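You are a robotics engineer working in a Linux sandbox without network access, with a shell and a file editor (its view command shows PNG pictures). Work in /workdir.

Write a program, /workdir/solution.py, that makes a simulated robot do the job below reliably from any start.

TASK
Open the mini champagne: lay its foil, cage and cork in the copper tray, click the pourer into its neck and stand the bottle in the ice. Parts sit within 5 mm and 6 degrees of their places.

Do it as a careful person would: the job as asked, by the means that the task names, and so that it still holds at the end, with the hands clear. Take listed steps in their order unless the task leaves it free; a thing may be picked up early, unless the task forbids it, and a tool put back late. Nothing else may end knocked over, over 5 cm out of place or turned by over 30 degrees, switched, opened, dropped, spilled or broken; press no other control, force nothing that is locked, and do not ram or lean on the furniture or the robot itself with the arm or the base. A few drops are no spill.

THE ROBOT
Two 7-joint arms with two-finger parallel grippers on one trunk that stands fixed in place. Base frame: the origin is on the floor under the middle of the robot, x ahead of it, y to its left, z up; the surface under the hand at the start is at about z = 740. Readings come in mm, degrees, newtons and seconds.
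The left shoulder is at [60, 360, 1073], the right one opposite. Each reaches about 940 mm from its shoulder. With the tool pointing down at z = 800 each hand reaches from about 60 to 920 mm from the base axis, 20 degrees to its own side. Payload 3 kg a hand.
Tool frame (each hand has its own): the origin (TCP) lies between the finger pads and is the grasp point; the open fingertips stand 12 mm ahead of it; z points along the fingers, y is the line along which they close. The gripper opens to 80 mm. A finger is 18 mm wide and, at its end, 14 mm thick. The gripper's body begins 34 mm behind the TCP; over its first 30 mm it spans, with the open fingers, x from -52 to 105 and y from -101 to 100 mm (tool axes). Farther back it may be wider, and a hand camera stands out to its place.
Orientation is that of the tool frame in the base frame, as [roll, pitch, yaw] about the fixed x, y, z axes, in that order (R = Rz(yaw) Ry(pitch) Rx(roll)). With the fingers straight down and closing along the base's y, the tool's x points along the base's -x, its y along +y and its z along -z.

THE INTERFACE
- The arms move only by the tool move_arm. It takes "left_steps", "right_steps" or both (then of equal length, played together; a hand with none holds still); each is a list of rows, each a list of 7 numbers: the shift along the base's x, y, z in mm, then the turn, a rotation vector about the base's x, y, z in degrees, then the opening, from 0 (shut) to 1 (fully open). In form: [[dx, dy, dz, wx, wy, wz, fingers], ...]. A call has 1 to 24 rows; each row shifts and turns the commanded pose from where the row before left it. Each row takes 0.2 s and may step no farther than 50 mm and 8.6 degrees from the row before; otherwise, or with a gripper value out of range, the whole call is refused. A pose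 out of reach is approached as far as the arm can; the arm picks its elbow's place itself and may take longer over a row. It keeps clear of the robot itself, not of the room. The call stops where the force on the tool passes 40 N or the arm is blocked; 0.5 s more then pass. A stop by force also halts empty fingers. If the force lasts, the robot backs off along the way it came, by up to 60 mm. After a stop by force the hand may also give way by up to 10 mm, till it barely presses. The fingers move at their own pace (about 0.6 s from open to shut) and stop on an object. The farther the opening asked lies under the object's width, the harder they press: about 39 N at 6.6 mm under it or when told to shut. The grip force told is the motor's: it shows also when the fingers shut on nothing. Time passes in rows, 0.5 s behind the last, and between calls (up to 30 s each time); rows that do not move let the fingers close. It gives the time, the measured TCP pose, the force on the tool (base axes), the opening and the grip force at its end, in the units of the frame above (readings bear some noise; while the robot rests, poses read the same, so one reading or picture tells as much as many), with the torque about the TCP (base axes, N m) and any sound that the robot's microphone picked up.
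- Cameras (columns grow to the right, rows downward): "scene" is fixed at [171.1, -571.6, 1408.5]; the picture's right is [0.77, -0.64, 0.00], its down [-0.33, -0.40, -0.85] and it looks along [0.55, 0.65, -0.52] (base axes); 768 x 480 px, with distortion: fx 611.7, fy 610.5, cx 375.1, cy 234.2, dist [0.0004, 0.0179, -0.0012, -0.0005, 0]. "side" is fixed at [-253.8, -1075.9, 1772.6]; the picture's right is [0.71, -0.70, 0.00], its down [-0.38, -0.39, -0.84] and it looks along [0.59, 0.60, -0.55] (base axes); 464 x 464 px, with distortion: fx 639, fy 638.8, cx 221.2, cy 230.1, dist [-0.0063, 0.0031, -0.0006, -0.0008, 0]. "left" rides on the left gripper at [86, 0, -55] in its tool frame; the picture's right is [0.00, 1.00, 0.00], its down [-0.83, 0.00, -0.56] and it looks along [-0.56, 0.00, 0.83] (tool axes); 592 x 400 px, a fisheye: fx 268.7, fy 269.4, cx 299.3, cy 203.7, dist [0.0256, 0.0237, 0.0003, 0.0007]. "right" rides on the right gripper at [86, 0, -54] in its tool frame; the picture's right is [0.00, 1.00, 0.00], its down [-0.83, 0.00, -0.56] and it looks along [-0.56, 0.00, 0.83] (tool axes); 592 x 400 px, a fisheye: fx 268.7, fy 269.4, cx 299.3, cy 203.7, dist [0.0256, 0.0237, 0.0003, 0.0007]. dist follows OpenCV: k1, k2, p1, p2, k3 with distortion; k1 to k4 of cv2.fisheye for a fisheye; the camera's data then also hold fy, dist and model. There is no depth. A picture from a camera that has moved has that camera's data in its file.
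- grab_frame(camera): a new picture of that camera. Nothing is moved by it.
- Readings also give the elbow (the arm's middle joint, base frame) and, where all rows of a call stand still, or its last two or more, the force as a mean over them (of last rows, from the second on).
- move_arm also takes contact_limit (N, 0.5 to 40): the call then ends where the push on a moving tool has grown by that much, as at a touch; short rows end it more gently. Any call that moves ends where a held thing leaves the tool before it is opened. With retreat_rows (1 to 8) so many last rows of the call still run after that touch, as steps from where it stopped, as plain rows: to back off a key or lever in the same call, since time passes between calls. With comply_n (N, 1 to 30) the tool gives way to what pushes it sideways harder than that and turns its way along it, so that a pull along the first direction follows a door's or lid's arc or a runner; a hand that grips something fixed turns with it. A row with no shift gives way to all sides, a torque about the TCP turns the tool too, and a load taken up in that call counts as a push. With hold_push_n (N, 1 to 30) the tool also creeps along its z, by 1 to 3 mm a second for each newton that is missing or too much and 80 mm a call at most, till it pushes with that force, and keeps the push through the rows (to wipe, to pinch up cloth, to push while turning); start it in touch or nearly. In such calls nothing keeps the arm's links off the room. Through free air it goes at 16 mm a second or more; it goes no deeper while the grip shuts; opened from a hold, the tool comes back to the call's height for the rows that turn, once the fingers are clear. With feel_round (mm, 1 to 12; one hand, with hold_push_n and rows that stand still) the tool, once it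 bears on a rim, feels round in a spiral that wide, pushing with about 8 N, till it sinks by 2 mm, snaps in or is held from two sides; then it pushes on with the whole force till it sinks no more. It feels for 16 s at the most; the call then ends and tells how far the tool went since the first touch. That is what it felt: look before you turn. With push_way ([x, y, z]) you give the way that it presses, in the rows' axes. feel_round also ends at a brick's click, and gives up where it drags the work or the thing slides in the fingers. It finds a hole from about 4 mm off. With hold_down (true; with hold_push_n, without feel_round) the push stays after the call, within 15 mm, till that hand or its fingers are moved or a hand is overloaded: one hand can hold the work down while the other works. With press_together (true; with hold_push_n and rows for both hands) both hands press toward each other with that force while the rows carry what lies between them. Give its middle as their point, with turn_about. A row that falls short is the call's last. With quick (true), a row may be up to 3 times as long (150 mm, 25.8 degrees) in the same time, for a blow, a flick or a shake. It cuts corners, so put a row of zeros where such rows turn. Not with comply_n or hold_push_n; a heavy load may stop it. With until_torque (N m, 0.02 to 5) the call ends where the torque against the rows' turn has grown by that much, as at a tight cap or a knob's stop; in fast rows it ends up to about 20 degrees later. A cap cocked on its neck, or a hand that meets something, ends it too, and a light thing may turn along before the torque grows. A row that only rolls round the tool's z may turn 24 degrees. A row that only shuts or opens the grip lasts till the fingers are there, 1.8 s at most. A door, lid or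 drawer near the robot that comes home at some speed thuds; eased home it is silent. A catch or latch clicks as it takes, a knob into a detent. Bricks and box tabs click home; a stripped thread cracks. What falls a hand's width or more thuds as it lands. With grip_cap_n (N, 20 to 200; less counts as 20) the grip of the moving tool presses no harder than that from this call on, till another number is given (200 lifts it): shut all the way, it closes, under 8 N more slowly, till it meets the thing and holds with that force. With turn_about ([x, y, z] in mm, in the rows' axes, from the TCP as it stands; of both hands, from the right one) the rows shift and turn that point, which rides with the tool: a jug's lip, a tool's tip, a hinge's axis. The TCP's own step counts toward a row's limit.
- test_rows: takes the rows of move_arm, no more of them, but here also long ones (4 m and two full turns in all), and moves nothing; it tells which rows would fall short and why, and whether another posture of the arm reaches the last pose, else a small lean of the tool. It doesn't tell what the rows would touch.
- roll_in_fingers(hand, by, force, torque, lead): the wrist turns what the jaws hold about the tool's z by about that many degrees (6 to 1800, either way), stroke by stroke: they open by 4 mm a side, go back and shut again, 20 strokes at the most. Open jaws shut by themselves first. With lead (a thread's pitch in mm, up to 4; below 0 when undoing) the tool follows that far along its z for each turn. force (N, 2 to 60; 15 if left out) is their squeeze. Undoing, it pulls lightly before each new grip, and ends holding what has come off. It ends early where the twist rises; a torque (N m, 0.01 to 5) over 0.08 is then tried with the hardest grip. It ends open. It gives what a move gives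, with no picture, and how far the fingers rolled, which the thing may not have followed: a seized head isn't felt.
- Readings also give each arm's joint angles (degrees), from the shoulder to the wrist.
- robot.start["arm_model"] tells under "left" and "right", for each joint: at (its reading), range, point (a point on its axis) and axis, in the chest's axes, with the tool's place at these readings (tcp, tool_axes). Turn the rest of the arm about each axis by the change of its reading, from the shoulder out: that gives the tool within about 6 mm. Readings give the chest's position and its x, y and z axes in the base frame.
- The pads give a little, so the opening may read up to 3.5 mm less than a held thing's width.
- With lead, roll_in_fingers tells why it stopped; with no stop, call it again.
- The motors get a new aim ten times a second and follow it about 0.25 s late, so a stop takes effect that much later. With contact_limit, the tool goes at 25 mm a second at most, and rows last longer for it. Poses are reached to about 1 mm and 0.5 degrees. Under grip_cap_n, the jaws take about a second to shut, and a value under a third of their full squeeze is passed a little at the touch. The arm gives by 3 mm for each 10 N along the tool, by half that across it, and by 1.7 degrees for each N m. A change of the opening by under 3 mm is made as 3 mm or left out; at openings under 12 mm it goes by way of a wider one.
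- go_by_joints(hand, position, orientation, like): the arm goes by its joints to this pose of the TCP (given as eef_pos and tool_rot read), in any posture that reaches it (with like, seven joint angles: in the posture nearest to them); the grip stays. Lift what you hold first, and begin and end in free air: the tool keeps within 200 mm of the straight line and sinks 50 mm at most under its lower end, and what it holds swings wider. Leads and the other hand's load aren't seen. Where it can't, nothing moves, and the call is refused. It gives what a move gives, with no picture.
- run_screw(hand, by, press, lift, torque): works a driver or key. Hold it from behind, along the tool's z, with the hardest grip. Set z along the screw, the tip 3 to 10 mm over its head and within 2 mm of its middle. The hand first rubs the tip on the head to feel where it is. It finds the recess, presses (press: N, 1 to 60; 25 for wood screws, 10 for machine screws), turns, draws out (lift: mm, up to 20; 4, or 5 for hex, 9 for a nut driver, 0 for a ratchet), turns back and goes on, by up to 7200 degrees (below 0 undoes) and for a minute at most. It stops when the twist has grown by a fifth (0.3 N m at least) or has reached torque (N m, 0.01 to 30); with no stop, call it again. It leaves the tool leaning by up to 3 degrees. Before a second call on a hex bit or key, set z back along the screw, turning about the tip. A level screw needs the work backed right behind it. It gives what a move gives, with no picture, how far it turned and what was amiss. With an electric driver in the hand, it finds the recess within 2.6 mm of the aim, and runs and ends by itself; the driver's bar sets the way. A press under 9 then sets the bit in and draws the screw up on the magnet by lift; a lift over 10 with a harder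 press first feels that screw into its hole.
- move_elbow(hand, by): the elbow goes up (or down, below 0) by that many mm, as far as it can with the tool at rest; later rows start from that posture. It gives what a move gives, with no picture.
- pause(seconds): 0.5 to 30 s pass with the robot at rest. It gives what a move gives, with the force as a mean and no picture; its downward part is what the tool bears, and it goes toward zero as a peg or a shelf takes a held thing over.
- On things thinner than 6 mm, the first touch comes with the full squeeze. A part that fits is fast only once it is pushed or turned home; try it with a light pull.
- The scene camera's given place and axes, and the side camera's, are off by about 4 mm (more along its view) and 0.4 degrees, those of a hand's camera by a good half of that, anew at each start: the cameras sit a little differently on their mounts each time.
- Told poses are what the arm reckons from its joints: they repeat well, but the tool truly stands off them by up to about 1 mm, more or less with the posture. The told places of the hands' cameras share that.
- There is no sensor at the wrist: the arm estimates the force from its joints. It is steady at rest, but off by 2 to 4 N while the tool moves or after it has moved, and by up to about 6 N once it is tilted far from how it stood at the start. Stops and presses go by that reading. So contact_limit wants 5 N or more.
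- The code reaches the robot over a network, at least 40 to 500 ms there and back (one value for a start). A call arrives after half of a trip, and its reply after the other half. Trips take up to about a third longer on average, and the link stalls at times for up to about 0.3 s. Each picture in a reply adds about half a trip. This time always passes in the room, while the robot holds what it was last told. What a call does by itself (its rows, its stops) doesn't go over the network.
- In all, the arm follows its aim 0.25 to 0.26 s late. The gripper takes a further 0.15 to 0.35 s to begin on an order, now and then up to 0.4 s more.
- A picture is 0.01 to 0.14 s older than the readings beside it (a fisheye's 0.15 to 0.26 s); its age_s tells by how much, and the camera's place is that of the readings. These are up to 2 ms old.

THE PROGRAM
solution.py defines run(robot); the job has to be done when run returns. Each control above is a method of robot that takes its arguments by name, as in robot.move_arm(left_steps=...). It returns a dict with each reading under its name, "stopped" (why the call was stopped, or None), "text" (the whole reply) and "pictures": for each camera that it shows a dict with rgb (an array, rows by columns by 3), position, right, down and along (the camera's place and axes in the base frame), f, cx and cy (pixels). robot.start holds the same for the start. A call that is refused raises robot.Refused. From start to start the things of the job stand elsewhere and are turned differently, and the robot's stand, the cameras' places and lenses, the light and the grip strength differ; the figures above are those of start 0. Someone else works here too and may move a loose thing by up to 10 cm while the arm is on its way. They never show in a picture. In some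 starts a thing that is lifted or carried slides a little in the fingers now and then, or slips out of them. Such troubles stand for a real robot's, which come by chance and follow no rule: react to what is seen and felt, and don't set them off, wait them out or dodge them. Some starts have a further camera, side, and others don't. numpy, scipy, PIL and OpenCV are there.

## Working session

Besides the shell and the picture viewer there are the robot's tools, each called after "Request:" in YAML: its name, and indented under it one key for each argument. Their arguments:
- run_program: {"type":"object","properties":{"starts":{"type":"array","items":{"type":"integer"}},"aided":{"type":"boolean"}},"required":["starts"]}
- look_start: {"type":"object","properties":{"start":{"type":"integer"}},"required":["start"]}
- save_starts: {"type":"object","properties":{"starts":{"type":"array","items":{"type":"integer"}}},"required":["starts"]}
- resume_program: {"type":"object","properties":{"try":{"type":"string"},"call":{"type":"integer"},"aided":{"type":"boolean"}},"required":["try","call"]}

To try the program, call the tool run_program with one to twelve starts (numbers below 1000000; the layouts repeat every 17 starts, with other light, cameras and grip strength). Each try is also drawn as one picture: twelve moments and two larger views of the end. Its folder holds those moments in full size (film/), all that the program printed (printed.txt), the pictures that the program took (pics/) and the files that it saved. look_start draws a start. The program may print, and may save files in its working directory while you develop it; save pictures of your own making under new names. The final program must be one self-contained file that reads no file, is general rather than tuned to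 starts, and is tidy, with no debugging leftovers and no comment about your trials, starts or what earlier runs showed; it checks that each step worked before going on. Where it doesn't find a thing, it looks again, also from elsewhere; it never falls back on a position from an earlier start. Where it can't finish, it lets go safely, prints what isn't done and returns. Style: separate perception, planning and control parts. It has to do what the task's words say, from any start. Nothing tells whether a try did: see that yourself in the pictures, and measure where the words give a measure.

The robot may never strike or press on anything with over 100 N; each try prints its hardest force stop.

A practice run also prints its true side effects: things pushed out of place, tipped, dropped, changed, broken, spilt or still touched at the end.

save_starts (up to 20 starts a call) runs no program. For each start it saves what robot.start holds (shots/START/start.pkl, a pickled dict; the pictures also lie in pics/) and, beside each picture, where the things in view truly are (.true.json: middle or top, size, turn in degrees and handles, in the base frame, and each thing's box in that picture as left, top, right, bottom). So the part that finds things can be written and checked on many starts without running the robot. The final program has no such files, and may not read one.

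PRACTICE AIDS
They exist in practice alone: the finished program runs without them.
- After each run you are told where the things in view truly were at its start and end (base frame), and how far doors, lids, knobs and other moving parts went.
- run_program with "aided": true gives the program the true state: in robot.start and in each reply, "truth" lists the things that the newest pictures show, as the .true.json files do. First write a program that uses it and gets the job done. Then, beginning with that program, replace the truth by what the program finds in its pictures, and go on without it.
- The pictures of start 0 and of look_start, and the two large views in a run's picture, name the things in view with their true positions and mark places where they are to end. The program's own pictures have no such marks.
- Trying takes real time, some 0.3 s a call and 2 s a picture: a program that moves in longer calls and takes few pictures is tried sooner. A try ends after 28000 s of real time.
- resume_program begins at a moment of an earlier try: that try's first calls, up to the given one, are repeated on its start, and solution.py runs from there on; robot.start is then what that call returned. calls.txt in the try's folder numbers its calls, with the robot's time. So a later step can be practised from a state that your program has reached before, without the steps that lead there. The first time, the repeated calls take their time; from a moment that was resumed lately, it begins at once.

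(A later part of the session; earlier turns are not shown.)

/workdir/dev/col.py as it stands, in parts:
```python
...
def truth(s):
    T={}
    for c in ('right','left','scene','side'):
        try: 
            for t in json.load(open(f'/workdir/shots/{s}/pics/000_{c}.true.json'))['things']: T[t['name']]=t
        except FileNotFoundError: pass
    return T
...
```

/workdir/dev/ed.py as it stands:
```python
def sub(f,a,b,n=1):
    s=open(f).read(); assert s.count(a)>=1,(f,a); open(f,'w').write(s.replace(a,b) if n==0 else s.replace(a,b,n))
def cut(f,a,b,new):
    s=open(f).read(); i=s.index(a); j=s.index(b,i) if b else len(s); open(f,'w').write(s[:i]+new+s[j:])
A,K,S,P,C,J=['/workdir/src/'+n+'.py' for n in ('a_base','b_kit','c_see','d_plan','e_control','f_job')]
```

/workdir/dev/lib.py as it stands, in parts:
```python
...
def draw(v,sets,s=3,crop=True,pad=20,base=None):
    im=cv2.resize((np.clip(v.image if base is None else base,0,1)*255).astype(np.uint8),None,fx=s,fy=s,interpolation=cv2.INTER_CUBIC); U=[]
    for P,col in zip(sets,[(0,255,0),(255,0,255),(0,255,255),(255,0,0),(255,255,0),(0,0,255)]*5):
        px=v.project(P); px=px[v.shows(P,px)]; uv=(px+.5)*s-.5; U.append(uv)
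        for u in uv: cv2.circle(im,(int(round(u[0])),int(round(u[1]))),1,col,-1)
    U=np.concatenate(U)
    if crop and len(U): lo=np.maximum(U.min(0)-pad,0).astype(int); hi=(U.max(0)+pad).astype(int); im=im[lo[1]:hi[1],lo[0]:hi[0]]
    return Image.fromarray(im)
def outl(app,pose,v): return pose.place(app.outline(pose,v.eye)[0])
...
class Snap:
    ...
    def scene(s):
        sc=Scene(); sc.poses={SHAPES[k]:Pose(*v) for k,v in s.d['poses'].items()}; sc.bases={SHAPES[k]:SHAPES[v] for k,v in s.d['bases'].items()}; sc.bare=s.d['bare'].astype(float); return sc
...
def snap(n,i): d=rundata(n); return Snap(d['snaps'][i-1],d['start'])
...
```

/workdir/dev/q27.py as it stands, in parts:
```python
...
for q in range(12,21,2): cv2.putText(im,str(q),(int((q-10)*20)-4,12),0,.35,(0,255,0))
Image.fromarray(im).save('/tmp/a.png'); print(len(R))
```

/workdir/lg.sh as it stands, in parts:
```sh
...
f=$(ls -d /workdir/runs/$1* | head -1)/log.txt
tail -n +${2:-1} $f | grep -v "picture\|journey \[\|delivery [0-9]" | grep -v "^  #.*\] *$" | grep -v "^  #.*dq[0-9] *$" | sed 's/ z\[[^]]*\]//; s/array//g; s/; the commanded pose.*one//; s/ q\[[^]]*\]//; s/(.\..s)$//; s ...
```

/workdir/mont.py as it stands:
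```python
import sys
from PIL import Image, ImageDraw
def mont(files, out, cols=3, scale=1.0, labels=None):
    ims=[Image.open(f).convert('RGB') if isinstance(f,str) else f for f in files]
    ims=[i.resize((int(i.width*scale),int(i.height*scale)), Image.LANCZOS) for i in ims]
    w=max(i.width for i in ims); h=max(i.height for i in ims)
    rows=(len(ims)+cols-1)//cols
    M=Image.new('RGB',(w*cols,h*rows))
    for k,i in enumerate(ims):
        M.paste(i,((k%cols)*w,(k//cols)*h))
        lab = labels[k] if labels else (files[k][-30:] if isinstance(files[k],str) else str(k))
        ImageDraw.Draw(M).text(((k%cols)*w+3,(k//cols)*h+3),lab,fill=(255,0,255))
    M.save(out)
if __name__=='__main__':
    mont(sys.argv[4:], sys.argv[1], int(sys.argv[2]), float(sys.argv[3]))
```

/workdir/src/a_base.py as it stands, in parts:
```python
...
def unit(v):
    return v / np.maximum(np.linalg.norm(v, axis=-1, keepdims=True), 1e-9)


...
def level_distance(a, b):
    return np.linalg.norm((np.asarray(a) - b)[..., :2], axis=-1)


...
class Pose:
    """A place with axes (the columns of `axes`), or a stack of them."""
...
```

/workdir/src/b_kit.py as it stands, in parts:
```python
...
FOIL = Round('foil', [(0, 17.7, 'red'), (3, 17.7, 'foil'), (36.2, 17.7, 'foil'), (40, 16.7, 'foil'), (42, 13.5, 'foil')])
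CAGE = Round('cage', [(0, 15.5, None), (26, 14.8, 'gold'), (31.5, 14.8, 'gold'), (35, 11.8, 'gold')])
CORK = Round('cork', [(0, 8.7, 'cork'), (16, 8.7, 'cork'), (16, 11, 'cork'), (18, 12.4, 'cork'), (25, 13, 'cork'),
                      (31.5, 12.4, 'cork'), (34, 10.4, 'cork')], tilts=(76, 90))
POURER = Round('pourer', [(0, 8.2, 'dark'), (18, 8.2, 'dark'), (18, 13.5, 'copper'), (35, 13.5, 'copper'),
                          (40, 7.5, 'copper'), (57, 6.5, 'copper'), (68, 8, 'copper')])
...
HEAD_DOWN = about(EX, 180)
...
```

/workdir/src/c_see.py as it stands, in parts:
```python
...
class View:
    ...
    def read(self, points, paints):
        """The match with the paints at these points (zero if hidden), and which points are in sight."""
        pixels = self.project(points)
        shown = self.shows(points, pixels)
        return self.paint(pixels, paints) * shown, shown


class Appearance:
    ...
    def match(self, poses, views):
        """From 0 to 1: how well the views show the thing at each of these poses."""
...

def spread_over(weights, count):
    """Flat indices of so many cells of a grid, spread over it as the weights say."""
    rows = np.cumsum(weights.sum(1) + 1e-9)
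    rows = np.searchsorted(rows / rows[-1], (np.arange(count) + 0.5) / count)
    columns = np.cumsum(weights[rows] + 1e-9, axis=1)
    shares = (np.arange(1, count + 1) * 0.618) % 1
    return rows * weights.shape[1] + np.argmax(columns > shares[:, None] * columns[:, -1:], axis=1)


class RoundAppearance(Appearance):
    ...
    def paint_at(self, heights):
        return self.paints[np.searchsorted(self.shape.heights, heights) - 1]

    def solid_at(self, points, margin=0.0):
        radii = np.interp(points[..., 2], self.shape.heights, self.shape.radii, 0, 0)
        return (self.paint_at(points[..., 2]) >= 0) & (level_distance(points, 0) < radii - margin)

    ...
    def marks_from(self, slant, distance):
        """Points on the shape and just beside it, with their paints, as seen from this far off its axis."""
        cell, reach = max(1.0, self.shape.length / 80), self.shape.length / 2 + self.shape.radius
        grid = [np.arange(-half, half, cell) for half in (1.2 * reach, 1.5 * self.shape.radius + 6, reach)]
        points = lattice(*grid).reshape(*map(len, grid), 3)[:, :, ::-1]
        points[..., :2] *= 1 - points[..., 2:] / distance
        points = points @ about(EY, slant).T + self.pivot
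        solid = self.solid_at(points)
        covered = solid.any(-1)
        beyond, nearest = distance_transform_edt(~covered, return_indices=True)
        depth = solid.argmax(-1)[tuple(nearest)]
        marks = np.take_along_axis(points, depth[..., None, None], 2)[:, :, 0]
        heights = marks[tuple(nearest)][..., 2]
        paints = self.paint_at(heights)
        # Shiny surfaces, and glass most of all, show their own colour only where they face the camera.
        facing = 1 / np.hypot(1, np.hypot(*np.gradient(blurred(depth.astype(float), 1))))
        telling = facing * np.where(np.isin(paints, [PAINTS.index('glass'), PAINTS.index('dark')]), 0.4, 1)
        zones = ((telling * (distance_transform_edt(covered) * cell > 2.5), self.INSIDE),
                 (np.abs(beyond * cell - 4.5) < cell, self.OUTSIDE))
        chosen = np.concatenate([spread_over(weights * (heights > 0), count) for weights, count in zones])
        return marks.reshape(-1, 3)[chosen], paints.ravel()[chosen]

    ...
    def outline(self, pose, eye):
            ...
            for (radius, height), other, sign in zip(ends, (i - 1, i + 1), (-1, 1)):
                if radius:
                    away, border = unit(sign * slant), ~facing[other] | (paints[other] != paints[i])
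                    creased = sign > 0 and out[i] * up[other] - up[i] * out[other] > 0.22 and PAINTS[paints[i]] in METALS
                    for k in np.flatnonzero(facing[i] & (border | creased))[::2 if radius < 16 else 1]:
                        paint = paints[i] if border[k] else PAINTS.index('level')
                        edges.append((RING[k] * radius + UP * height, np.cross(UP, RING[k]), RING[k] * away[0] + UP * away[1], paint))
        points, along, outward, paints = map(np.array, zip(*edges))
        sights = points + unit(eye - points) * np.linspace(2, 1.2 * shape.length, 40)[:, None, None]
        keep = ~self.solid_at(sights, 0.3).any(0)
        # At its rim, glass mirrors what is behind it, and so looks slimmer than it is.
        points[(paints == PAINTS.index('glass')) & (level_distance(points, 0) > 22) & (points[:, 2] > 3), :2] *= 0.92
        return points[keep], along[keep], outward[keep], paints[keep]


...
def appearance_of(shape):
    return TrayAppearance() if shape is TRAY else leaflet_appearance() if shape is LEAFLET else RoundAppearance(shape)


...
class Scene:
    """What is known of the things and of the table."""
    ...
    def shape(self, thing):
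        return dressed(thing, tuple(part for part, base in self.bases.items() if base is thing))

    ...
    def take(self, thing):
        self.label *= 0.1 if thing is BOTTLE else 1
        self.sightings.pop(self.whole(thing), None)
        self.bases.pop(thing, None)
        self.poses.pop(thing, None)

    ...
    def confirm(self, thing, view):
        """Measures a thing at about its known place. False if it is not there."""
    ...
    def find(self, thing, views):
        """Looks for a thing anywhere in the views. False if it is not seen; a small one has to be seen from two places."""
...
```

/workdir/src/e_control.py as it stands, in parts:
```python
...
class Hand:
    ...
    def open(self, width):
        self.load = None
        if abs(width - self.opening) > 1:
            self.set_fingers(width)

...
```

```bash
cd /workdir/dev && export OMP_NUM_THREADS=1 OPENBLAS_NUM_THREADS=1 && cat > q41.py <<'EOF'
exec(open('lib.py').read())
R=(50,122)
_r=Scene.refine
def r(self,thing,pose,views):
    p,s=_r(self,thing,pose,views); print('  ',p.at,p.z,round(s,2),round(appearance_of(self.shape(thing)).match(p[None],views)[0],2),[round(appearance_of(self.shape(thing)).match(p[None],[v])[0],2) for v in views]); return p,s
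Scene.refine=r
a,b=snap(R,26),snap(R,27); sc=b.scene(); known=sc.poses[CORK]
print(sc.find(CORK,[a.view,b.view])); found=sc.poses[CORK]
ims=[]
for i in (25,26,27,28):
    s=snap(R,i); t=s.truth['cork']; tp=Pose((*t['centre'][:2],778),HEAD_DOWN); print(t, s.view.eye)
    app=appearance_of(CORK)
    ims+= [draw(s.view,[outl(app,tp,s.view)],s=7,pad=60),draw(s.view,[outl(app,found,s.view)],s=7,pad=60)]
for i in (22,23):
    s=snap(R,i); sc=s.scene(); k=sc.poses[CORK]; print('known',k.at,k.z,s.truth['cork']); sc.confirm(CORK,s.view)
    ims+= [draw(s.view,[outl(app,k,s.view)],s=7,pad=60),draw(s.view,[outl(app,sc.poses[CORK],s.view)],s=7,pad=60)]
mont(ims,4,(330,330)).save('/tmp/a.png') if 0 else None
W=Image.new('RGB',(1320,990))
for k,im in enumerate(ims): im=im.copy(); im.thumbnail((330,330)); W.paste(im,(k%4*330,k//4*330))
W.save('/tmp/a.png')
EOF
python q41.py
```

```text
   [683.33 -32.74 743.84] [0. 0. 1.] 0.98 0.94 [np.float64(0.95), np.float64(0.93)]
   [681.17 -30.1  778.28] [-0.  0. -1.] 0.52 0.41 [np.float64(-0.1), np.float64(1.0)]
   [695.83 -47.8  761.05] [-0.62  0.75 -0.24] 0.58 0.75 [np.float64(0.83), np.float64(0.66)]
   [681.24 -29.88 778.22] [-0.  0. -1.] 0.53 0.41 [np.float64(-0.09), np.float64(1.0)]
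True
{'name': 'small cork', 'centre': [682.0, -31.0, 761.0], 'size': [26.0, 26.0, 34.0], 'yaw': -158.0, 'tilt': 180, 'foot_top_z': [744.0, 778.0]} [ 569.01 -117.43  809.26]
{'name': 'small cork', 'centre': [682.0, -31.0, 761.0], 'size': [26.0, 26.0, 34.0], 'yaw': -158.0, 'tilt': 180, 'foot_top_z': [744.0, 778.0]} [ 674.14  -30.25 1109.64]
{'name': 'small cork', 'centre': [682.0, -31.0, 761.0], 'size': [26.0, 26.0, 34.0], 'yaw': -158.0, 'tilt': 180, 'foot_top_z': [744.0, 778.0]} [ 745.76 -148.22 1079.87]
{'name': 'small cork', 'centre': [682.0, -31.0, 761.0], 'size': [26.0, 26.0, 34.0], 'yaw': -158.0, 'tilt': 180, 'foot_top_z': [744.0, 778.0]} [ 564.6  -102.97  809.22]
known [ 596.67 -296.49  753.  ] [0.18 0.98 0.  ] {'name': 'small cork', 'centre': [607.0, -284.0, 751.0], 'size': [26.0, 26.0, 34.0], 'yaw': -56.0, 'tilt': 77, 'foot_top_z': [732.0, 770.0]}
   [ 602.92 -301.75  750.42] [0.28 0.95 0.1 ] 0.91 1.0 [np.float64(1.0)]
known [ 602.9  -301.84  753.  ] [0.28 0.96 0.  ] {'name': 'small cork', 'centre': [607.0, -284.0, 751.0], 'size': [26.0, 26.0, 34.0], 'yaw': -56.0, 'tilt': 77, 'foot_top_z': [732.0, 770.0]}
   [ 603.52 -299.55  748.78] [0.27 0.94 0.21] 0.99 1.0 [np.float64(1.0)]
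```

View /tmp/a.png

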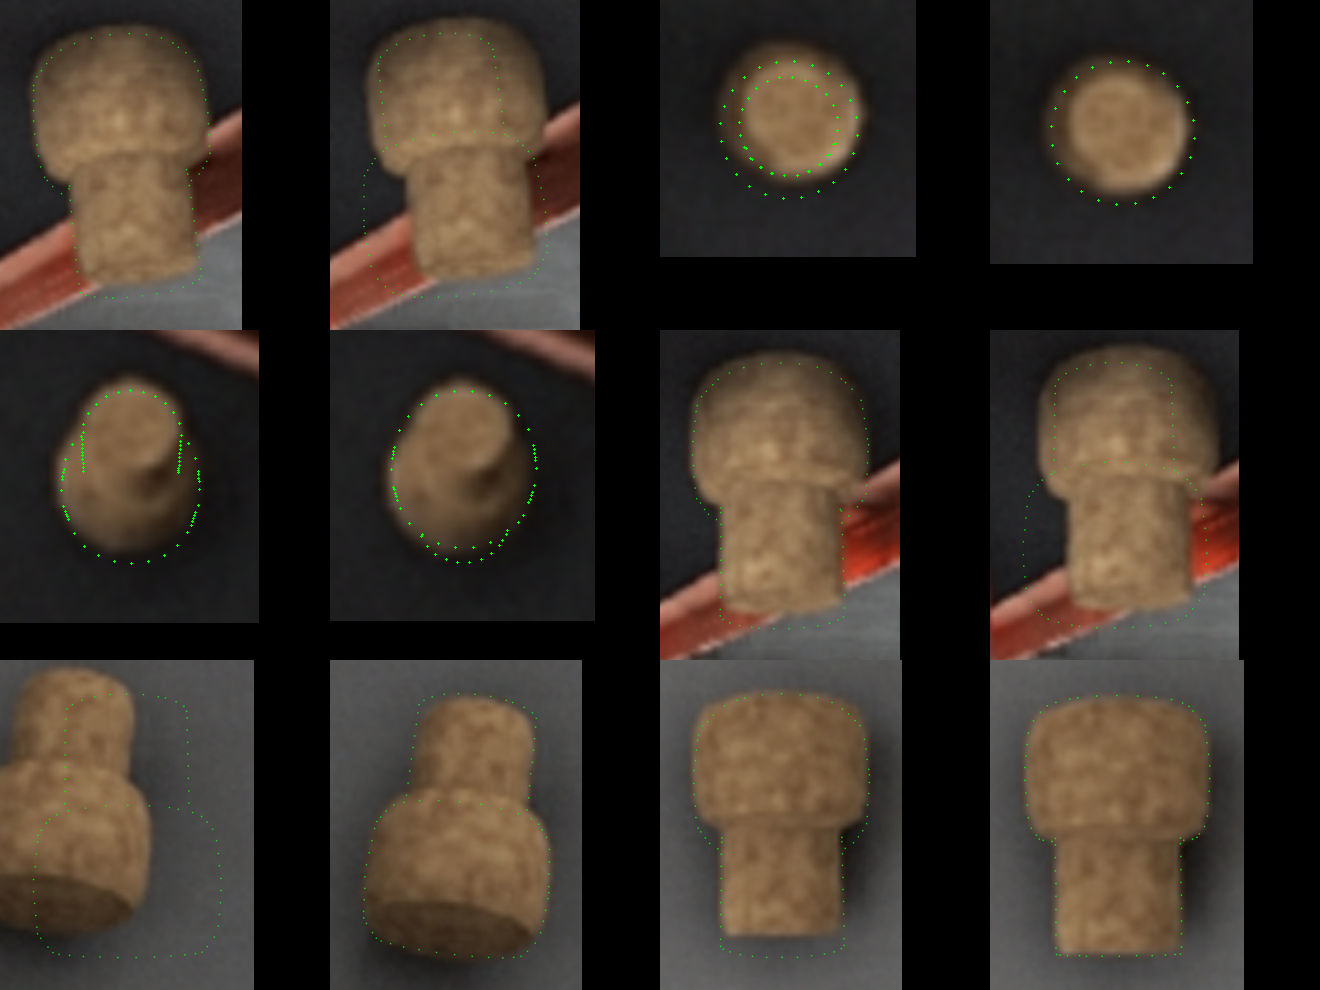

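```bash
cd /workdir/dev && export OMP_NUM_THREADS=1 OPENBLAS_NUM_THREADS=1 && cat > q42.py <<'EOF'
exec(open('lib.py').read())
for shape in (CORK,FOIL,CAGE,POURER):
  app=appearance_of(shape)
  for sl in (0,10,90,160,170,180):
    m,p=app.marks_from(sl,3*shape.length)
    print(shape.name,sl,'in r',level_distance(m[:48],0).min().round(1),level_distance(m[:48],0).max().round(1),'z',m[:48,2].min().round(1),m[:48,2].max().round(1),'out r',level_distance(m[48:],0).min().round(1),level_distance(m[48:],0).max().round(1),'z',m[48:,2].min().round(1),m[48:,2].max().round(1),np.unique(p))
EOF
python q42.py
```

```text
cork 0 in r 1.2 10.1 z 34.0 34.0 out r 14.9 16.8 z 31.0 32.0 [1]
cork 10 in r 1.4 11.0 z 32.6 33.9 out r 14.9 17.3 z 24.3 33.0 [1]
cork 90 in r 8.0 12.9 z 2.3 31.1 out r 8.0 17.3 z -4.6 38.0 [1]
cork 160 in r 1.4 12.0 z 0.0 18.2 out r 11.5 18.0 z -1.5 32.5 [1]
cork 170 in r 0.5 10.3 z 0.1 16.7 out r 11.2 18.0 z -0.4 25.0 [1]
cork 180 in r 2.9 40.9 z 0.0 18.0 out r 15.2 17.4 z 17.0 18.0 [1]
foil 0 in r 1.4 15.0 z 40.3 41.3 out r 19.9 22.3 z 36.3 39.3 [3]
foil 10 in r 1.8 15.7 z 39.9 42.0 out r 19.1 23.2 z -0.7 40.7 [3 4]
foil 90 in r 16.3 17.6 z 2.4 38.8 out r 13.4 22.2 z -4.3 46.4 [3 4]
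foil 160 in r 1.6 17.6 z 0.0 10.0 out r 20.3 22.9 z -1.4 38.5 [3 4]
foil 170 in r 1.4 15.7 z 0.1 1.0 out r 20.1 22.4 z -0.5 27.5 [3 4]
foil 180 in r 1.4 15.6 z 0.7 0.7 out r 20.2 22.1 z 0.7 0.7 [4]
cage 0 in r 1.1 12.6 z 33.5 34.5 out r 17.3 19.3 z 31.5 31.5 [2]
cage 10 in r 1.9 12.7 z 33.6 35.0 out r 17.1 19.2 z 26.5 32.9 [2]
cage 90 in r 12.1 14.8 z 26.0 32.2 out r 9.7 19.4 z 20.4 39.1 [2]
cage 160 in r 1.6 12.9 z 26.1 27.0 out r 18.1 20.4 z 24.2 32.5 [2]
cage 170 in r 1.4 12.4 z 26.1 27.0 out r 18.2 20.5 z 25.2 27.7 [2]
cage 180 in r 1.4 12.3 z 26.5 26.5 out r 18.0 20.4 z 26.5 26.5 [2]
pourer 0 in r 1.0 10.7 z 36.5 67.5 out r 16.8 18.8 z 34.5 35.5 [0]
pourer 10 in r 1.1 12.4 z 35.4 68.0 out r 10.5 18.7 z 18.2 68.6 [0]
pourer 90 in r 5.6 13.4 z 3.2 65.8 out r 7.5 18.3 z -4.5 72.5 [0 7]
pourer 160 in r 0.8 13.5 z 0.0 27.7 out r 10.8 18.2 z -1.3 69.2 [0 7]
pourer 170 in r 0.9 12.2 z 0.0 18.9 out r 12.0 18.3 z -0.1 35.5 [0 7]
pourer 180 in r 1.0 11.4 z 0.5 18.5 out r 16.2 18.4 z 18.5 18.5 [0 7]
```

```bash
cd /workdir/dev && export OMP_NUM_THREADS=1 OPENBLAS_NUM_THREADS=1 && cat > /tmp/e.py <<'EOF'
from ed import *
sub(S,"np.searchsorted(self.shape.heights, heights) - 1]","np.searchsorted(self.shape.heights, heights, 'right') - 1]")
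sub(S,"""        heights = marks[tuple(nearest)][..., 2]
        paints = self.paint_at(heights)
""","""        paints = self.paint_at(marks[tuple(nearest)][..., 2])
""")
sub(S,"spread_over(weights * (heights > 0), count)","spread_over(weights, count)")
sub(S,"""        sights = points + unit(eye - points) * np.linspace(2, 1.2 * shape.length, 40)[:, None, None]
        keep = ~self.solid_at(sights, 0.3).any(0)
""","""        sights = unit(eye - points) * np.linspace(2, 1.2 * shape.length, 40)[:, None, None]
        behind = points + 1.5 * outward - sights
        merging = self.solid_at(behind) & (self.paint_at(behind[..., 2]) == paints)
        keep = ~(self.solid_at(points + sights, 0.3) | merging).any(0)
""")
EOF
PYTHONPATH=. python /tmp/e.py && python q41.py && cat q24.py
```

```text
   [683.27 -32.59 743.89] [ 0. -0.  1.] 0.98 0.94 [np.float64(0.95), np.float64(0.93)]
   [680.87 -29.61 778.03] [-0. -0. -1.] 1.0 0.81 [np.float64(0.69), np.float64(1.0)]
   [693.25 -47.34 757.75] [-0.54  0.84 -0.05] 0.47 0.84 [np.float64(0.78), np.float64(0.91)]
   [680.94 -29.49 778.  ] [-0.  0. -1.] 1.0 0.83 [np.float64(0.7), np.float64(1.0)]
True
{'name': 'small cork', 'centre': [682.0, -31.0, 761.0], 'size': [26.0, 26.0, 34.0], 'yaw': -158.0, 'tilt': 180, 'foot_top_z': [744.0, 778.0]} [ 569.01 -117.43  809.26]
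{'name': 'small cork', 'centre': [682.0, -31.0, 761.0], 'size': [26.0, 26.0, 34.0], 'yaw': -158.0, 'tilt': 180, 'foot_top_z': [744.0, 778.0]} [ 674.14  -30.25 1109.64]
{'name': 'small cork', 'centre': [682.0, -31.0, 761.0], 'size': [26.0, 26.0, 34.0], 'yaw': -158.0, 'tilt': 180, 'foot_top_z': [744.0, 778.0]} [ 745.76 -148.22 1079.87]
{'name': 'small cork', 'centre': [682.0, -31.0, 761.0], 'size': [26.0, 26.0, 34.0], 'yaw': -158.0, 'tilt': 180, 'foot_top_z': [744.0, 778.0]} [ 564.6  -102.97  809.22]
known [ 596.67 -296.49  753.  ] [0.18 0.98 0.  ] {'name': 'small cork', 'centre': [607.0, -284.0, 751.0], 'size': [26.0, 26.0, 34.0], 'yaw': -56.0, 'tilt': 77, 'foot_top_z': [732.0, 770.0]}
   [ 602.87 -301.64  751.17] [0.29 0.96 0.06] 1.0 1.0 [np.float64(1.0)]
known [ 602.9  -301.84  753.  ] [0.28 0.96 0.  ] {'name': 'small cork', 'centre': [607.0, -284.0, 751.0], 'size': [26.0, 26.0, 34.0], 'yaw': -56.0, 'tilt': 77, 'foot_top_z': [732.0, 770.0]}
   [ 603.52 -299.54  748.74] [0.27 0.94 0.21] 0.99 1.0 [np.float64(1.0)]
exec(open('lib.py').read())
rows=[]
for run in [(40,s) for s in (110,112,113,114,116,117,119,120,121)]+[(48,s) for s in (111,112,113,118,122,125)]:
    S=rundata(run)['snaps']
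    for k,x in enumerate(S):
        if x['side']!='right' or x['load'] or 'tray' not in x['truth']: continue
        names=[p for p in (*PARTS,BOTTLE) if p.name in x['poses'] and p.name in x['truth'] and level_distance(x['poses'][p.name][0],(Pose(*x['poses']['tray'])@IN_TRAY[p]).at)<6]
        if not names: continue
        s=snap(run,k+1); sc=s.scene(); tt=s.truth['tray']; T=Pose(tt['centre'],about(UP,tt['yaw']))
        tray=None
        for p in names:
            mid=p.middle(sc.poses[p]); d=np.linalg.norm(mid-s.view.eye); off=angle_between(unit(mid-s.view.eye),s.view.pose.z)
            if not sc.in_sight(p,s.view) and p is not BOTTLE or d>340 or off>35: continue
            if tray is None: tray,ts=sc.refine(TRAY,sc.poses[TRAY],[s.view.behind(sc.solids(TRAY))])
            q,sup=sc.refine(p,sc.poses[p],[s.view.behind(sc.solids(p))])
            c=np.array(s.truth[p.name]['centre'],float); true=T.local(c)[:2]
            m=q.at+q.z*(95 if p is BOTTLE else p.length/2)
            w=unit((mid-s.view.eye)*(1,1,0)); F=np.stack([w,np.cross(UP,w),UP],1)
            site=T.local(c); 
            rows.append(dict(run=run,k=k+1,p=p.name,d=d,slant=angle_between(unit(s.view.eye-mid),UP),rel=np.linalg.norm(tray.local(m)[:2]-true),pe=(m-c)@F,te=((tray.place((site*(1,1,0))[None])[0]-c*(1,1,0)-740*UP)@F),sup=sup,ts=ts,sh=sc.share_shown(TRAY,s.view.behind(sc.solids(TRAY)))))
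pickle.dump(rows,open('/tmp/rows.pkl','wb'))
for r in rows:
    if r['rel']>3: print(r['run'],r['k'],r['p'],*[np.round(r[k],1) for k in ('d','slant','rel','pe','te','sup','ts','sh')])
for p in ('foil','cage','cork'):
  for lo,hi in ((0,20),(20,40),(40,55),(55,90)):
    R=[r for r in rows if r['p']==p and lo<=r['slant']<hi]
    if R: print(p,lo,len(R),'part',np.mean([r['pe'] for r in R],0).round(1),np.std([r['pe'] for r in R],0).round(1),'tray',np.mean([r['te'] for r in R],0).round(1),np.std([r['te'] for r in R],0).round(1))
```

View /tmp/a.png

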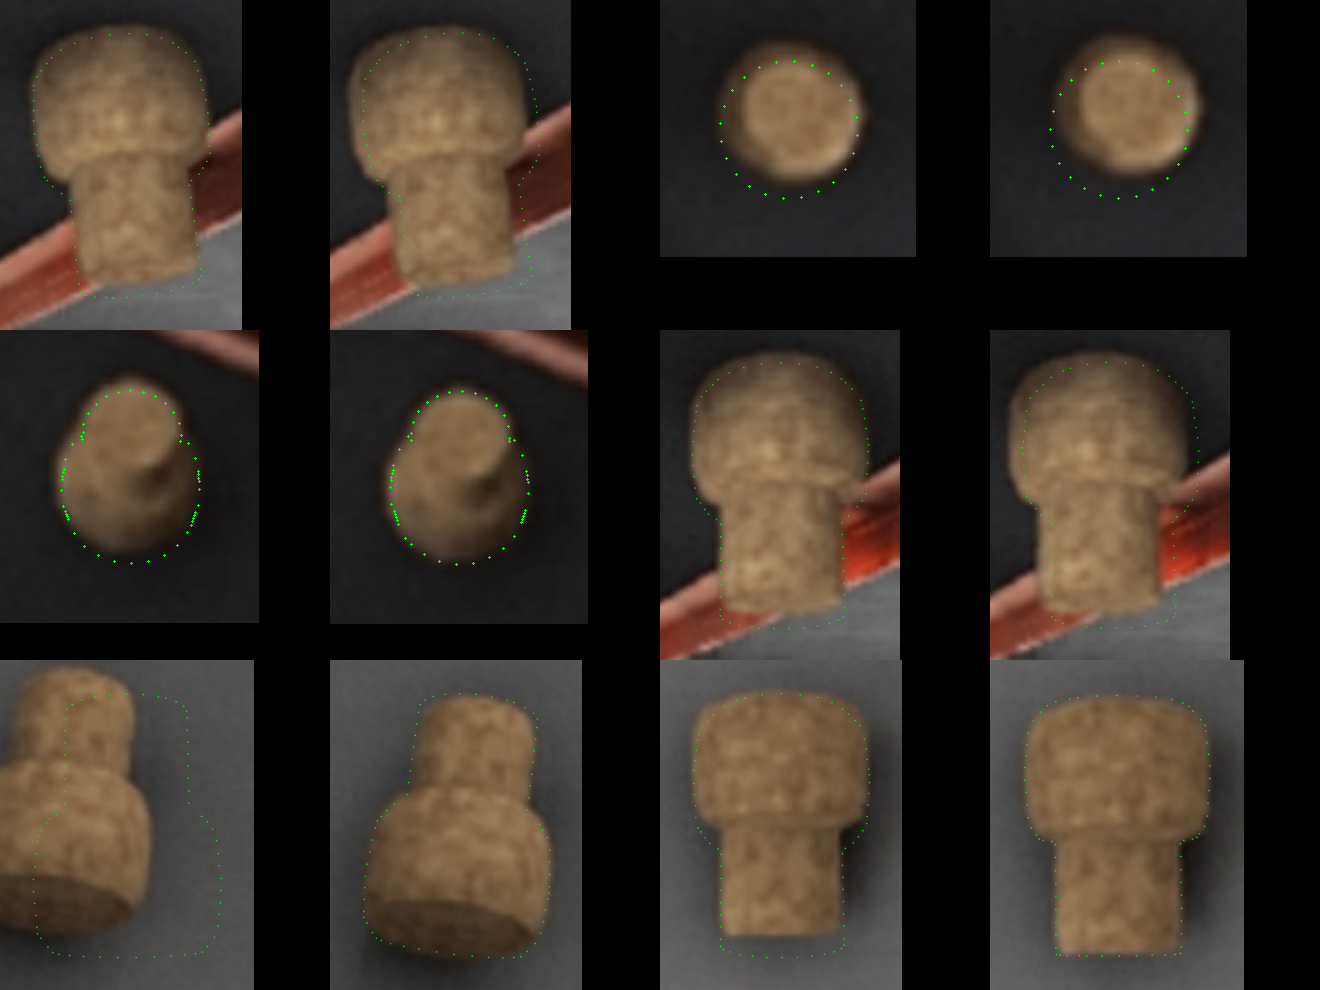

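```bash
cd /workdir && n=$(grep -n "approach bottle" runs/050_start116/log.txt | sed -n 2p | cut -d: -f1); tail -n +$n runs/050_start116/log.txt | sed 's/ z\[[^]]*\]//; s/; the commanded pose.*one//; s/ q\[[^]]*\]//; s/(.\..s)$//; s/the force on the tool changed by as much as was asked/touch/; s/  */ /g' | cut -c1-150 | grep -v "label_is\|journey" | head -n 110
```

```text
 approach bottle cost 3.7 pick [579.2 118.8 905.2] h13 t60 l-0 anchor tray 
 #220 420s r 1 [519.9 106.3 939.8] h12 t60 l-0 F[-0.2 0.9 0. ] w53.6/0 
 #221 423s r 14 {'contact_limit': 7.0} [578.7 118. 905.3] h13 t60 l-0 F[-1.1 3.1 -0.6] w53.6/0 
 #222 426s r 1 {'grip_cap_n': 200} [579.6 118.5 904.7] h13 t60 l-0 F[-2.6 1.8 -0.9] w29.2/34 
 #223 427s r 1 {'grip_cap_n': 200} [579.6 118.5 904.7] h13 t60 l-0 F[-2.6 1.9 -0.8] w29.2/34 
 !! bottle MOVED by [-1. 1. 26.] now [579. 120. 861.] yaw -165.0 tilt 0
 !! pourer MOVED by [-1. -1. 26.] now [579. 119. 972.] yaw -87.0 tilt 0
 #224 430s r 9 [578.9 119. 930.9] h13 t60 l-0 F[-1.2 2.6 -6.2] w29.2/34 
 delivery 26 
 !! bottle MOVED by [ 1. -1. -26.] now [580. 119. 835.] yaw -166.0 tilt 0
 #225 431s r 24 [ 579.5 118.2 1075.5] h13 t60 l-0 F[-1.8 1.5 -1. ] w0.0/27 stopped in row 5 (right hand): the held thing left the tool heard: thud
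 carry raised Setback('the right arm was stopped: stopped in row 5 (right hand): the held thing left the tool') 
 #226 433s r 1 [ 579.2 118.3 1075.6] h13 t60 l-0 F[-1.5 0.7 -1.8] w54.3/0 
 #227 434s r 6 [ 520.2 104.4 1110.9] h13 t60 l-0 F[ 1. 1.3 -0.8] w54.3/0 
 #229 picture 31 right
 confirm bottle True [580.3 118.9 739.4] y-167.2 ERR [ 0. -0.4 -0.6] yaw -1.2 tilt 0.2/0 
 #230 439s r J [504.2 -4.7 888.7] h1 t23 l-2 F[-1.2 1.8 1.2] w54.3/0 dq1 
 #231 441s r J [424.4 119.1 960.7] h-0 t25 l-0 F[-0.1 2.4 0. ] w54.3/0 dq1 
 #232 442s r 2 [424.5 118.3 909.2] h0 t25 l0 F[-2.9 1. -0.4] w54.3/0 
 #234 picture 32 right
 confirm bottle True [578.7 117.7 739.2] y-169.2 ERR [-1. -1.1 -0.8] yaw -3.2 tilt 0.3/0 
 #235 452s r 24 [541.4 74.6 987.9] h-80 t-37 l-0 F[-0.7 -0.9 -2.8] w54.3/0 
 #236 454s r 8 [570.3 63.7 948.7] h-100 t-52 l0 F[-0.9 0.7 -2.2] w54.3/0 
 #238 picture 33 right
 confirm bottle True [577.9 117.7 739.7] y-169.2 ERR [-2. -0.8 -0.3] yaw -3.2 tilt 0.3/0 
 approach bottle cost 1.4 pick [578.1 118.6 905.7] h-99 t-52 l-0 anchor None 
 #239 457s r 1 [569.6 64.1 948.4] h-99 t-52 l-0 F[-1.6 0.8 -1.7] w54.3/0 
 #240 460s r 14 {'contact_limit': 7.0} [578. 119.3 904.5] h-99 t-52 l0 F[ 0.2 0.5 -0.9] w54.3/0 
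 !! pourer MOVED by [-2. 0. 0.] now [578. 119. 946.] yaw -88.0 tilt 0
 #241 462s r 1 {'grip_cap_n': 200} [578.1 119.2 904.7] h-99 t-52 l0 F[ 0.5 0.9 -0.5] w29.2/34 
 #242 463s r 1 {'grip_cap_n': 200} [578.1 119.2 904.7] h-99 t-52 l0 F[ 0.4 1. -0.5] w29.2/34 
 !! bottle MOVED by [-1. 0. 26.] now [579. 119. 861.] yaw -166.0 tilt 1
 !! pourer MOVED by [ 0. 1. 26.] now [578. 120. 972.] yaw -88.0 tilt 1
 #243 465s r 9 [578. 119.2 930. ] h-99 t-52 l0 F[-0.6 0.1 -7.5] w29.2/34 
 delivery 10 
 #244 468s r 10 [578.7 116.7 930.9] h-32 t-53 l-0 F[ 0.3 0.9 -7.9] w29.2/34 
 carry [578.7 117.7 906. ] h-32 t-52 l-0 
 #245 469s r 1 {'contact_limit': 7.0} [579. 118.1 927.6] h-32 t-53 l0 F[ 1.1 1.4 -5.8] w29.2/34 
 #246 473s r 20 {'contact_limit': 5} [579.3 118.1 906. ] h-32 t-53 l-0 F[ 0.4 1. -6.3] w29.2/34 
 lower 0.0 
 #247 474s r 1 [579.3 118.1 906.3] h-32 t-53 l-0 F[ 2.5 -0.2 -3.5] w54.3/0 
 #248 476s r 6 [626.1 88.3 948.7] h-32 t-53 l-0 F[ 0.1 0.9 -3.6] w54.3/0 
 #250 picture 34 right
 confirm bottle True [577.2 118.2 740. ] y-102.0 ERR [-0.7 -1.4 0. ] yaw -3.0 tilt 0.3/0 
 #251 484s r 24 [514.3 -5.2 988.2] h49 t16 l-0 F[-0.8 2. -2.4] w54.3/0 
 #252 486s r 6 [499. -16.3 910.7] h60 t25 l-0 F[-0.3 1.8 0.3] w54.3/0 
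 #254 picture 35 right
 confirm bottle True [577.5 118.3 739.2] y-102.0 ERR [-0.7 -1.3 -0.8] yaw -3.0 tilt 0.3/0 
 #255 493s r 24 [539.2 33. 989. ] h-38 t-21 l0 F[-1.1 1.1 -2.9] w54.3/0 
 #256 497s r 16 [566. 64.1 947.9] h-102 t-52 l0 F[-0.7 0.9 -2.8] w54.3/0 
 #258 picture 36 right
 confirm bottle True [577.2 118.5 739.3] y-102.0 ERR [-0.9 -1. -0.7] yaw -3.0 tilt 0.3/0 
 approach bottle cost 0.8 pick [577. 119.3 905.3] h-102 t-52 l0 anchor tray 
 #259 502s r 15 {'contact_limit': 7.0} [577.5 119.9 905.3] h-102 t-52 l-0 F[-0.7 0.4 -1.6] w54.3/0 
 #260 504s r 1 {'grip_cap_n': 200} [577.4 119.8 905.4] h-102 t-52 l0 F[-0.8 0.4 -1.7] w29.2/34 
 #261 504s r 1 {'grip_cap_n': 200} [577.4 119.8 905.4] h-102 t-52 l0 F[-1.3 0.6 -1.5] w29.2/34 
 !! bottle MOVED by [ 0. 0. 25.] now [578. 120. 860.] yaw -99.0 tilt 0
 !! pourer MOVED by [ 0. 0. 25.] now [578. 120. 971.] yaw -21.0 tilt 0
 #262 507s r 9 [577.9 119.7 931. ] h-102 t-52 l-0 F[-0.7 0.2 -7.6] w29.2/34 
 delivery 12 
 #263 511s r 12 [ 789.1 -98.1 1026.7] h-82 t-53 l0 F[-0.5 -0.2 -7.9] w28.8/34 
 #265 picture 37 right
 #266 514s r 4 [ 789.4 -228.1 1026.6] h-82 t-53 l0 F[ 0.4 1.3 -7. ] w28.8/34 
 #268 picture 38 right
 #269 517s r 4 [ 790. -99.2 1026.4] h-82 t-53 l0 F[-1. 3.2 -7.7] w28.8/34 
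 confirm tray True [ 796.7 -153.7 740. ] y-82.1 ERR [ -1.3 0.3 -48. ] yaw -0.1 tilt 0.0/0 
 #270 518s r 1 [ 789. -98. 1027.6] h-82 t-53 l0 F[-0.8 1.3 -7.7] w28.8/34 
 #271 519s r 1 [ 789.5 -99.9 1026.1] h-82 t-52 l-0 F[-0.9 -0.2 -6. ] w28.8/34 
 carry [789.2 -99.2 922. ] h-82 t-52 l0 
 #272 523s r 17 {'contact_limit': 7.0} [ 789.5 -100.1 945.1] h-82 t-53 l0 F[ 0.1 3. -5.6] w28.8/34 
 !! foil MOVED by [34. 5. 26.] now [ 871. -185. 791.] yaw 134.0 tilt 41
 #273 528s r 21 {'contact_limit': 5} [ 789.7 -100.1 923.4] h-82 t-53 l0 F[-0.5 1.6 -4.8] w28.8/34 stopped in row 21 (right hand): touch; the commanded
 lower 1.4 
 !! foil MOVED by [ 29. 24. -29.] now [ 900. -161. 762.] yaw 45.0 tilt 178
 #274 529s r 1 [ 789.7 -100.1 923.6] h-82 t-53 l0 F[ 0. 2. -2.1] w53.6/0 
 #275 531s r 6 [ 796.2 -155.7 966.2] h-82 t-53 l0 F[-1. 1.9 -4.1] w53.6/0 
 #277 picture 39 right
 confirm bottle True [ 788.2 -101. 756. ] y-82.3 ERR [-1.7 -0.6 -0. ] yaw -8.3 tilt 0.2/0 
 misplacement bottle 2.2 views 1 
 #278 538s r 24 [ 723.6 -187.9 977.2] h0 t10 l-0 F[-1.6 0.3 -1.5] w53.6/0 
 #279 539s r 2 [ 722.8 -189.1 921.6] h-0 t10 l0 F[-1.7 1.5 -0.1] w53.6/0 
 #281 picture 40 right
 confirm tray True [ 796.5 -154.1 740. ] y-82.2 ERR [ -1.5 -0.1 -48. ] yaw -0.2 tilt 0.0/0 
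 confirm foil False 
 #282 546s r 24 [ 766. -190.6 1019.4] h115 t-19 l-0 F[-0.9 1.9 -1.3] w53.6/0 
 #283 550s r 14 [ 791.7 -190.8 979.3] h-180 t-35 l0 F[-0.4 1.7 -0.2] w53.6/0 
 #285 picture 41 right
 find foil False 
 #286 554s r 2 [ 792.4 -190.6 1020. ] h-180 t-35 l0 F[-2.3 2.1 -1. ] w53.6/0 
 #287 559s r J [ 813.3 -314.9 960.3] h-100 t-60 l-0 F[-0.6 1.8 -1.8] w53.6/0 dq1 
 #288 560s r 1 [ 813.4 -315.5 941.3] h-100 t-60 l-0 F[ 0.8 0.8 -0.8] w53.6/0 
 #290 picture 42 right
 find foil True [ 898.1 -158.1 740. ] y-0.0 ERR [-0.9 1.9 0. ] yaw -44.0 tilt 0.0/180 
 confirm cage True [ 832.8 -241.1 744. ] y-82.0 ERR [-1.2 -0.1 0.5] yaw 10.0 tilt 0.0/0 
 confirm cork True [ 770.6 -223.2 778. ] y-12.1 ERR [-1.4 -0.2 0. ] yaw -8.1 tilt 180.0/180 
 misplacement foil 67.6 views 2 
 #291 564s r 1 [ 813.4 -316. 959.6] h-100 t-60 l0 F[-0.9 -0.5 -2.1] w53.6/0 
 #292 569s r J [ 854.9 -149.6 1020. ] h170 t-35 l0 F[-2.5 1.3 -1. ] w53.6/0 dq1 
 #293 570s r 2 [ 854.5 -150.3 975.2] h170 t-35 l0 F[-3.5 1.9 0.3] w53.6/0 
 #295 picture 43 right
 find foil False 
 #296 574s r 2 [ 854.2 -152.1 1019.4] h170 t-35 l-0 F[-2.2 1.1 -1. ] w53.6/0 
 #297 579s r J [ 854.8 -277.6 960. ] h-110 t-60 l0 F[-0.7 1.5 -2.6] w53.6/0 dq3 
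 #298 580s r 1 [ 854.5 -276.7 937.9] h-110 t-60 l-0 F[-1.4 0.6 -2. ] w53.6/0 
 #300 picture 44 right
 find foil True [ 897.3 -158.2 740. ] y-0.0 ERR [-1.7 1.8 0. ] yaw -44.0 tilt 0.0/180 
 misplacement foil 66.9 views 2 
 misplacement cage 3.7 views 3 
 #301 584s r 1 [ 854.6 -276.8 959.1] h-110 t-60 l-0 F[ 0.3 1.8 -3.1] w53.6/0 
 #302 589s r J [ 789.7 -233.2 1020.6] h170 t-35 l-0 F[-0.2 0.6 0.8] w53.6/0 dq2 
```

```bash
cd /workdir/dev && export OMP_NUM_THREADS=1 OPENBLAS_NUM_THREADS=1 && cat > q43.py <<'EOF'
exec(open('lib.py').read())
R=(50,116)
_r=Scene.refine
def r(self,thing,pose,views):
    p,s=_r(self,thing,pose,views); print('  ',p.at,p.z,round(s,2),round(appearance_of(self.shape(thing)).match(p[None],views)[0],2),[float(round(appearance_of(self.shape(thing)).match(p[None],[v])[0],2)) for v in views]); return p,s
Scene.refine=r
ims=[]
for i in (41,43):
    a,b=snap(R,i),snap(R,i+1); sc=b.scene(); sc.take(FOIL)
    print(sc.find(FOIL,[a.view,b.view])); found=sc.poses[FOIL]
    for s in (a,b):
        t=s.truth['foil']; tp=Pose((*t['centre'][:2],782),HEAD_DOWN); app=appearance_of(FOIL); print(s.view.eye)
        ims+= [draw(s.view,[outl(app,tp,s.view)],s=7,pad=60),draw(s.view,[outl(app,found,s.view)],s=7,pad=60)]
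W=Image.new('RGB',(1320,660))
for k,im in enumerate(ims): im=im.copy(); im.thumbnail((330,330)); W.paste(im,(k%4*330,k//4*330))
W.save('/tmp/a.png')
EOF
python q43.py
```

```text
   [ 898.09 -158.09  740.21] [0. 0. 1.] 0.66 0.92 [0.88, 0.98]
   [ 802.52 -618.77  782.04] [ 0.  0. -1.] 0.46 0.42 [0.42, 0.0]
   [ 909.37 -138.91  760.62] [-0.52 -0.85 -0.13] 0.53 0.94 [0.89, 0.99]
True
[ 831.97 -187.41 1070.26]
[ 810.91 -315.48 1041.2 ]
   [ 897.3  -158.2   740.41] [0. 0. 1.] 0.68 0.95 [0.91, 0.98]
   [ 805.38 -620.05  782.08] [ 0.  0. -1.] 0.6 0.64 [0.64, 0.0]
   [ 907.04 -137.04  759.11] [-0.43 -0.9  -0.07] 0.49 0.94 [0.88, 0.99]
True
[ 894.52 -154.96 1066.26]
[ 851.59 -276.57 1037.6 ]
```

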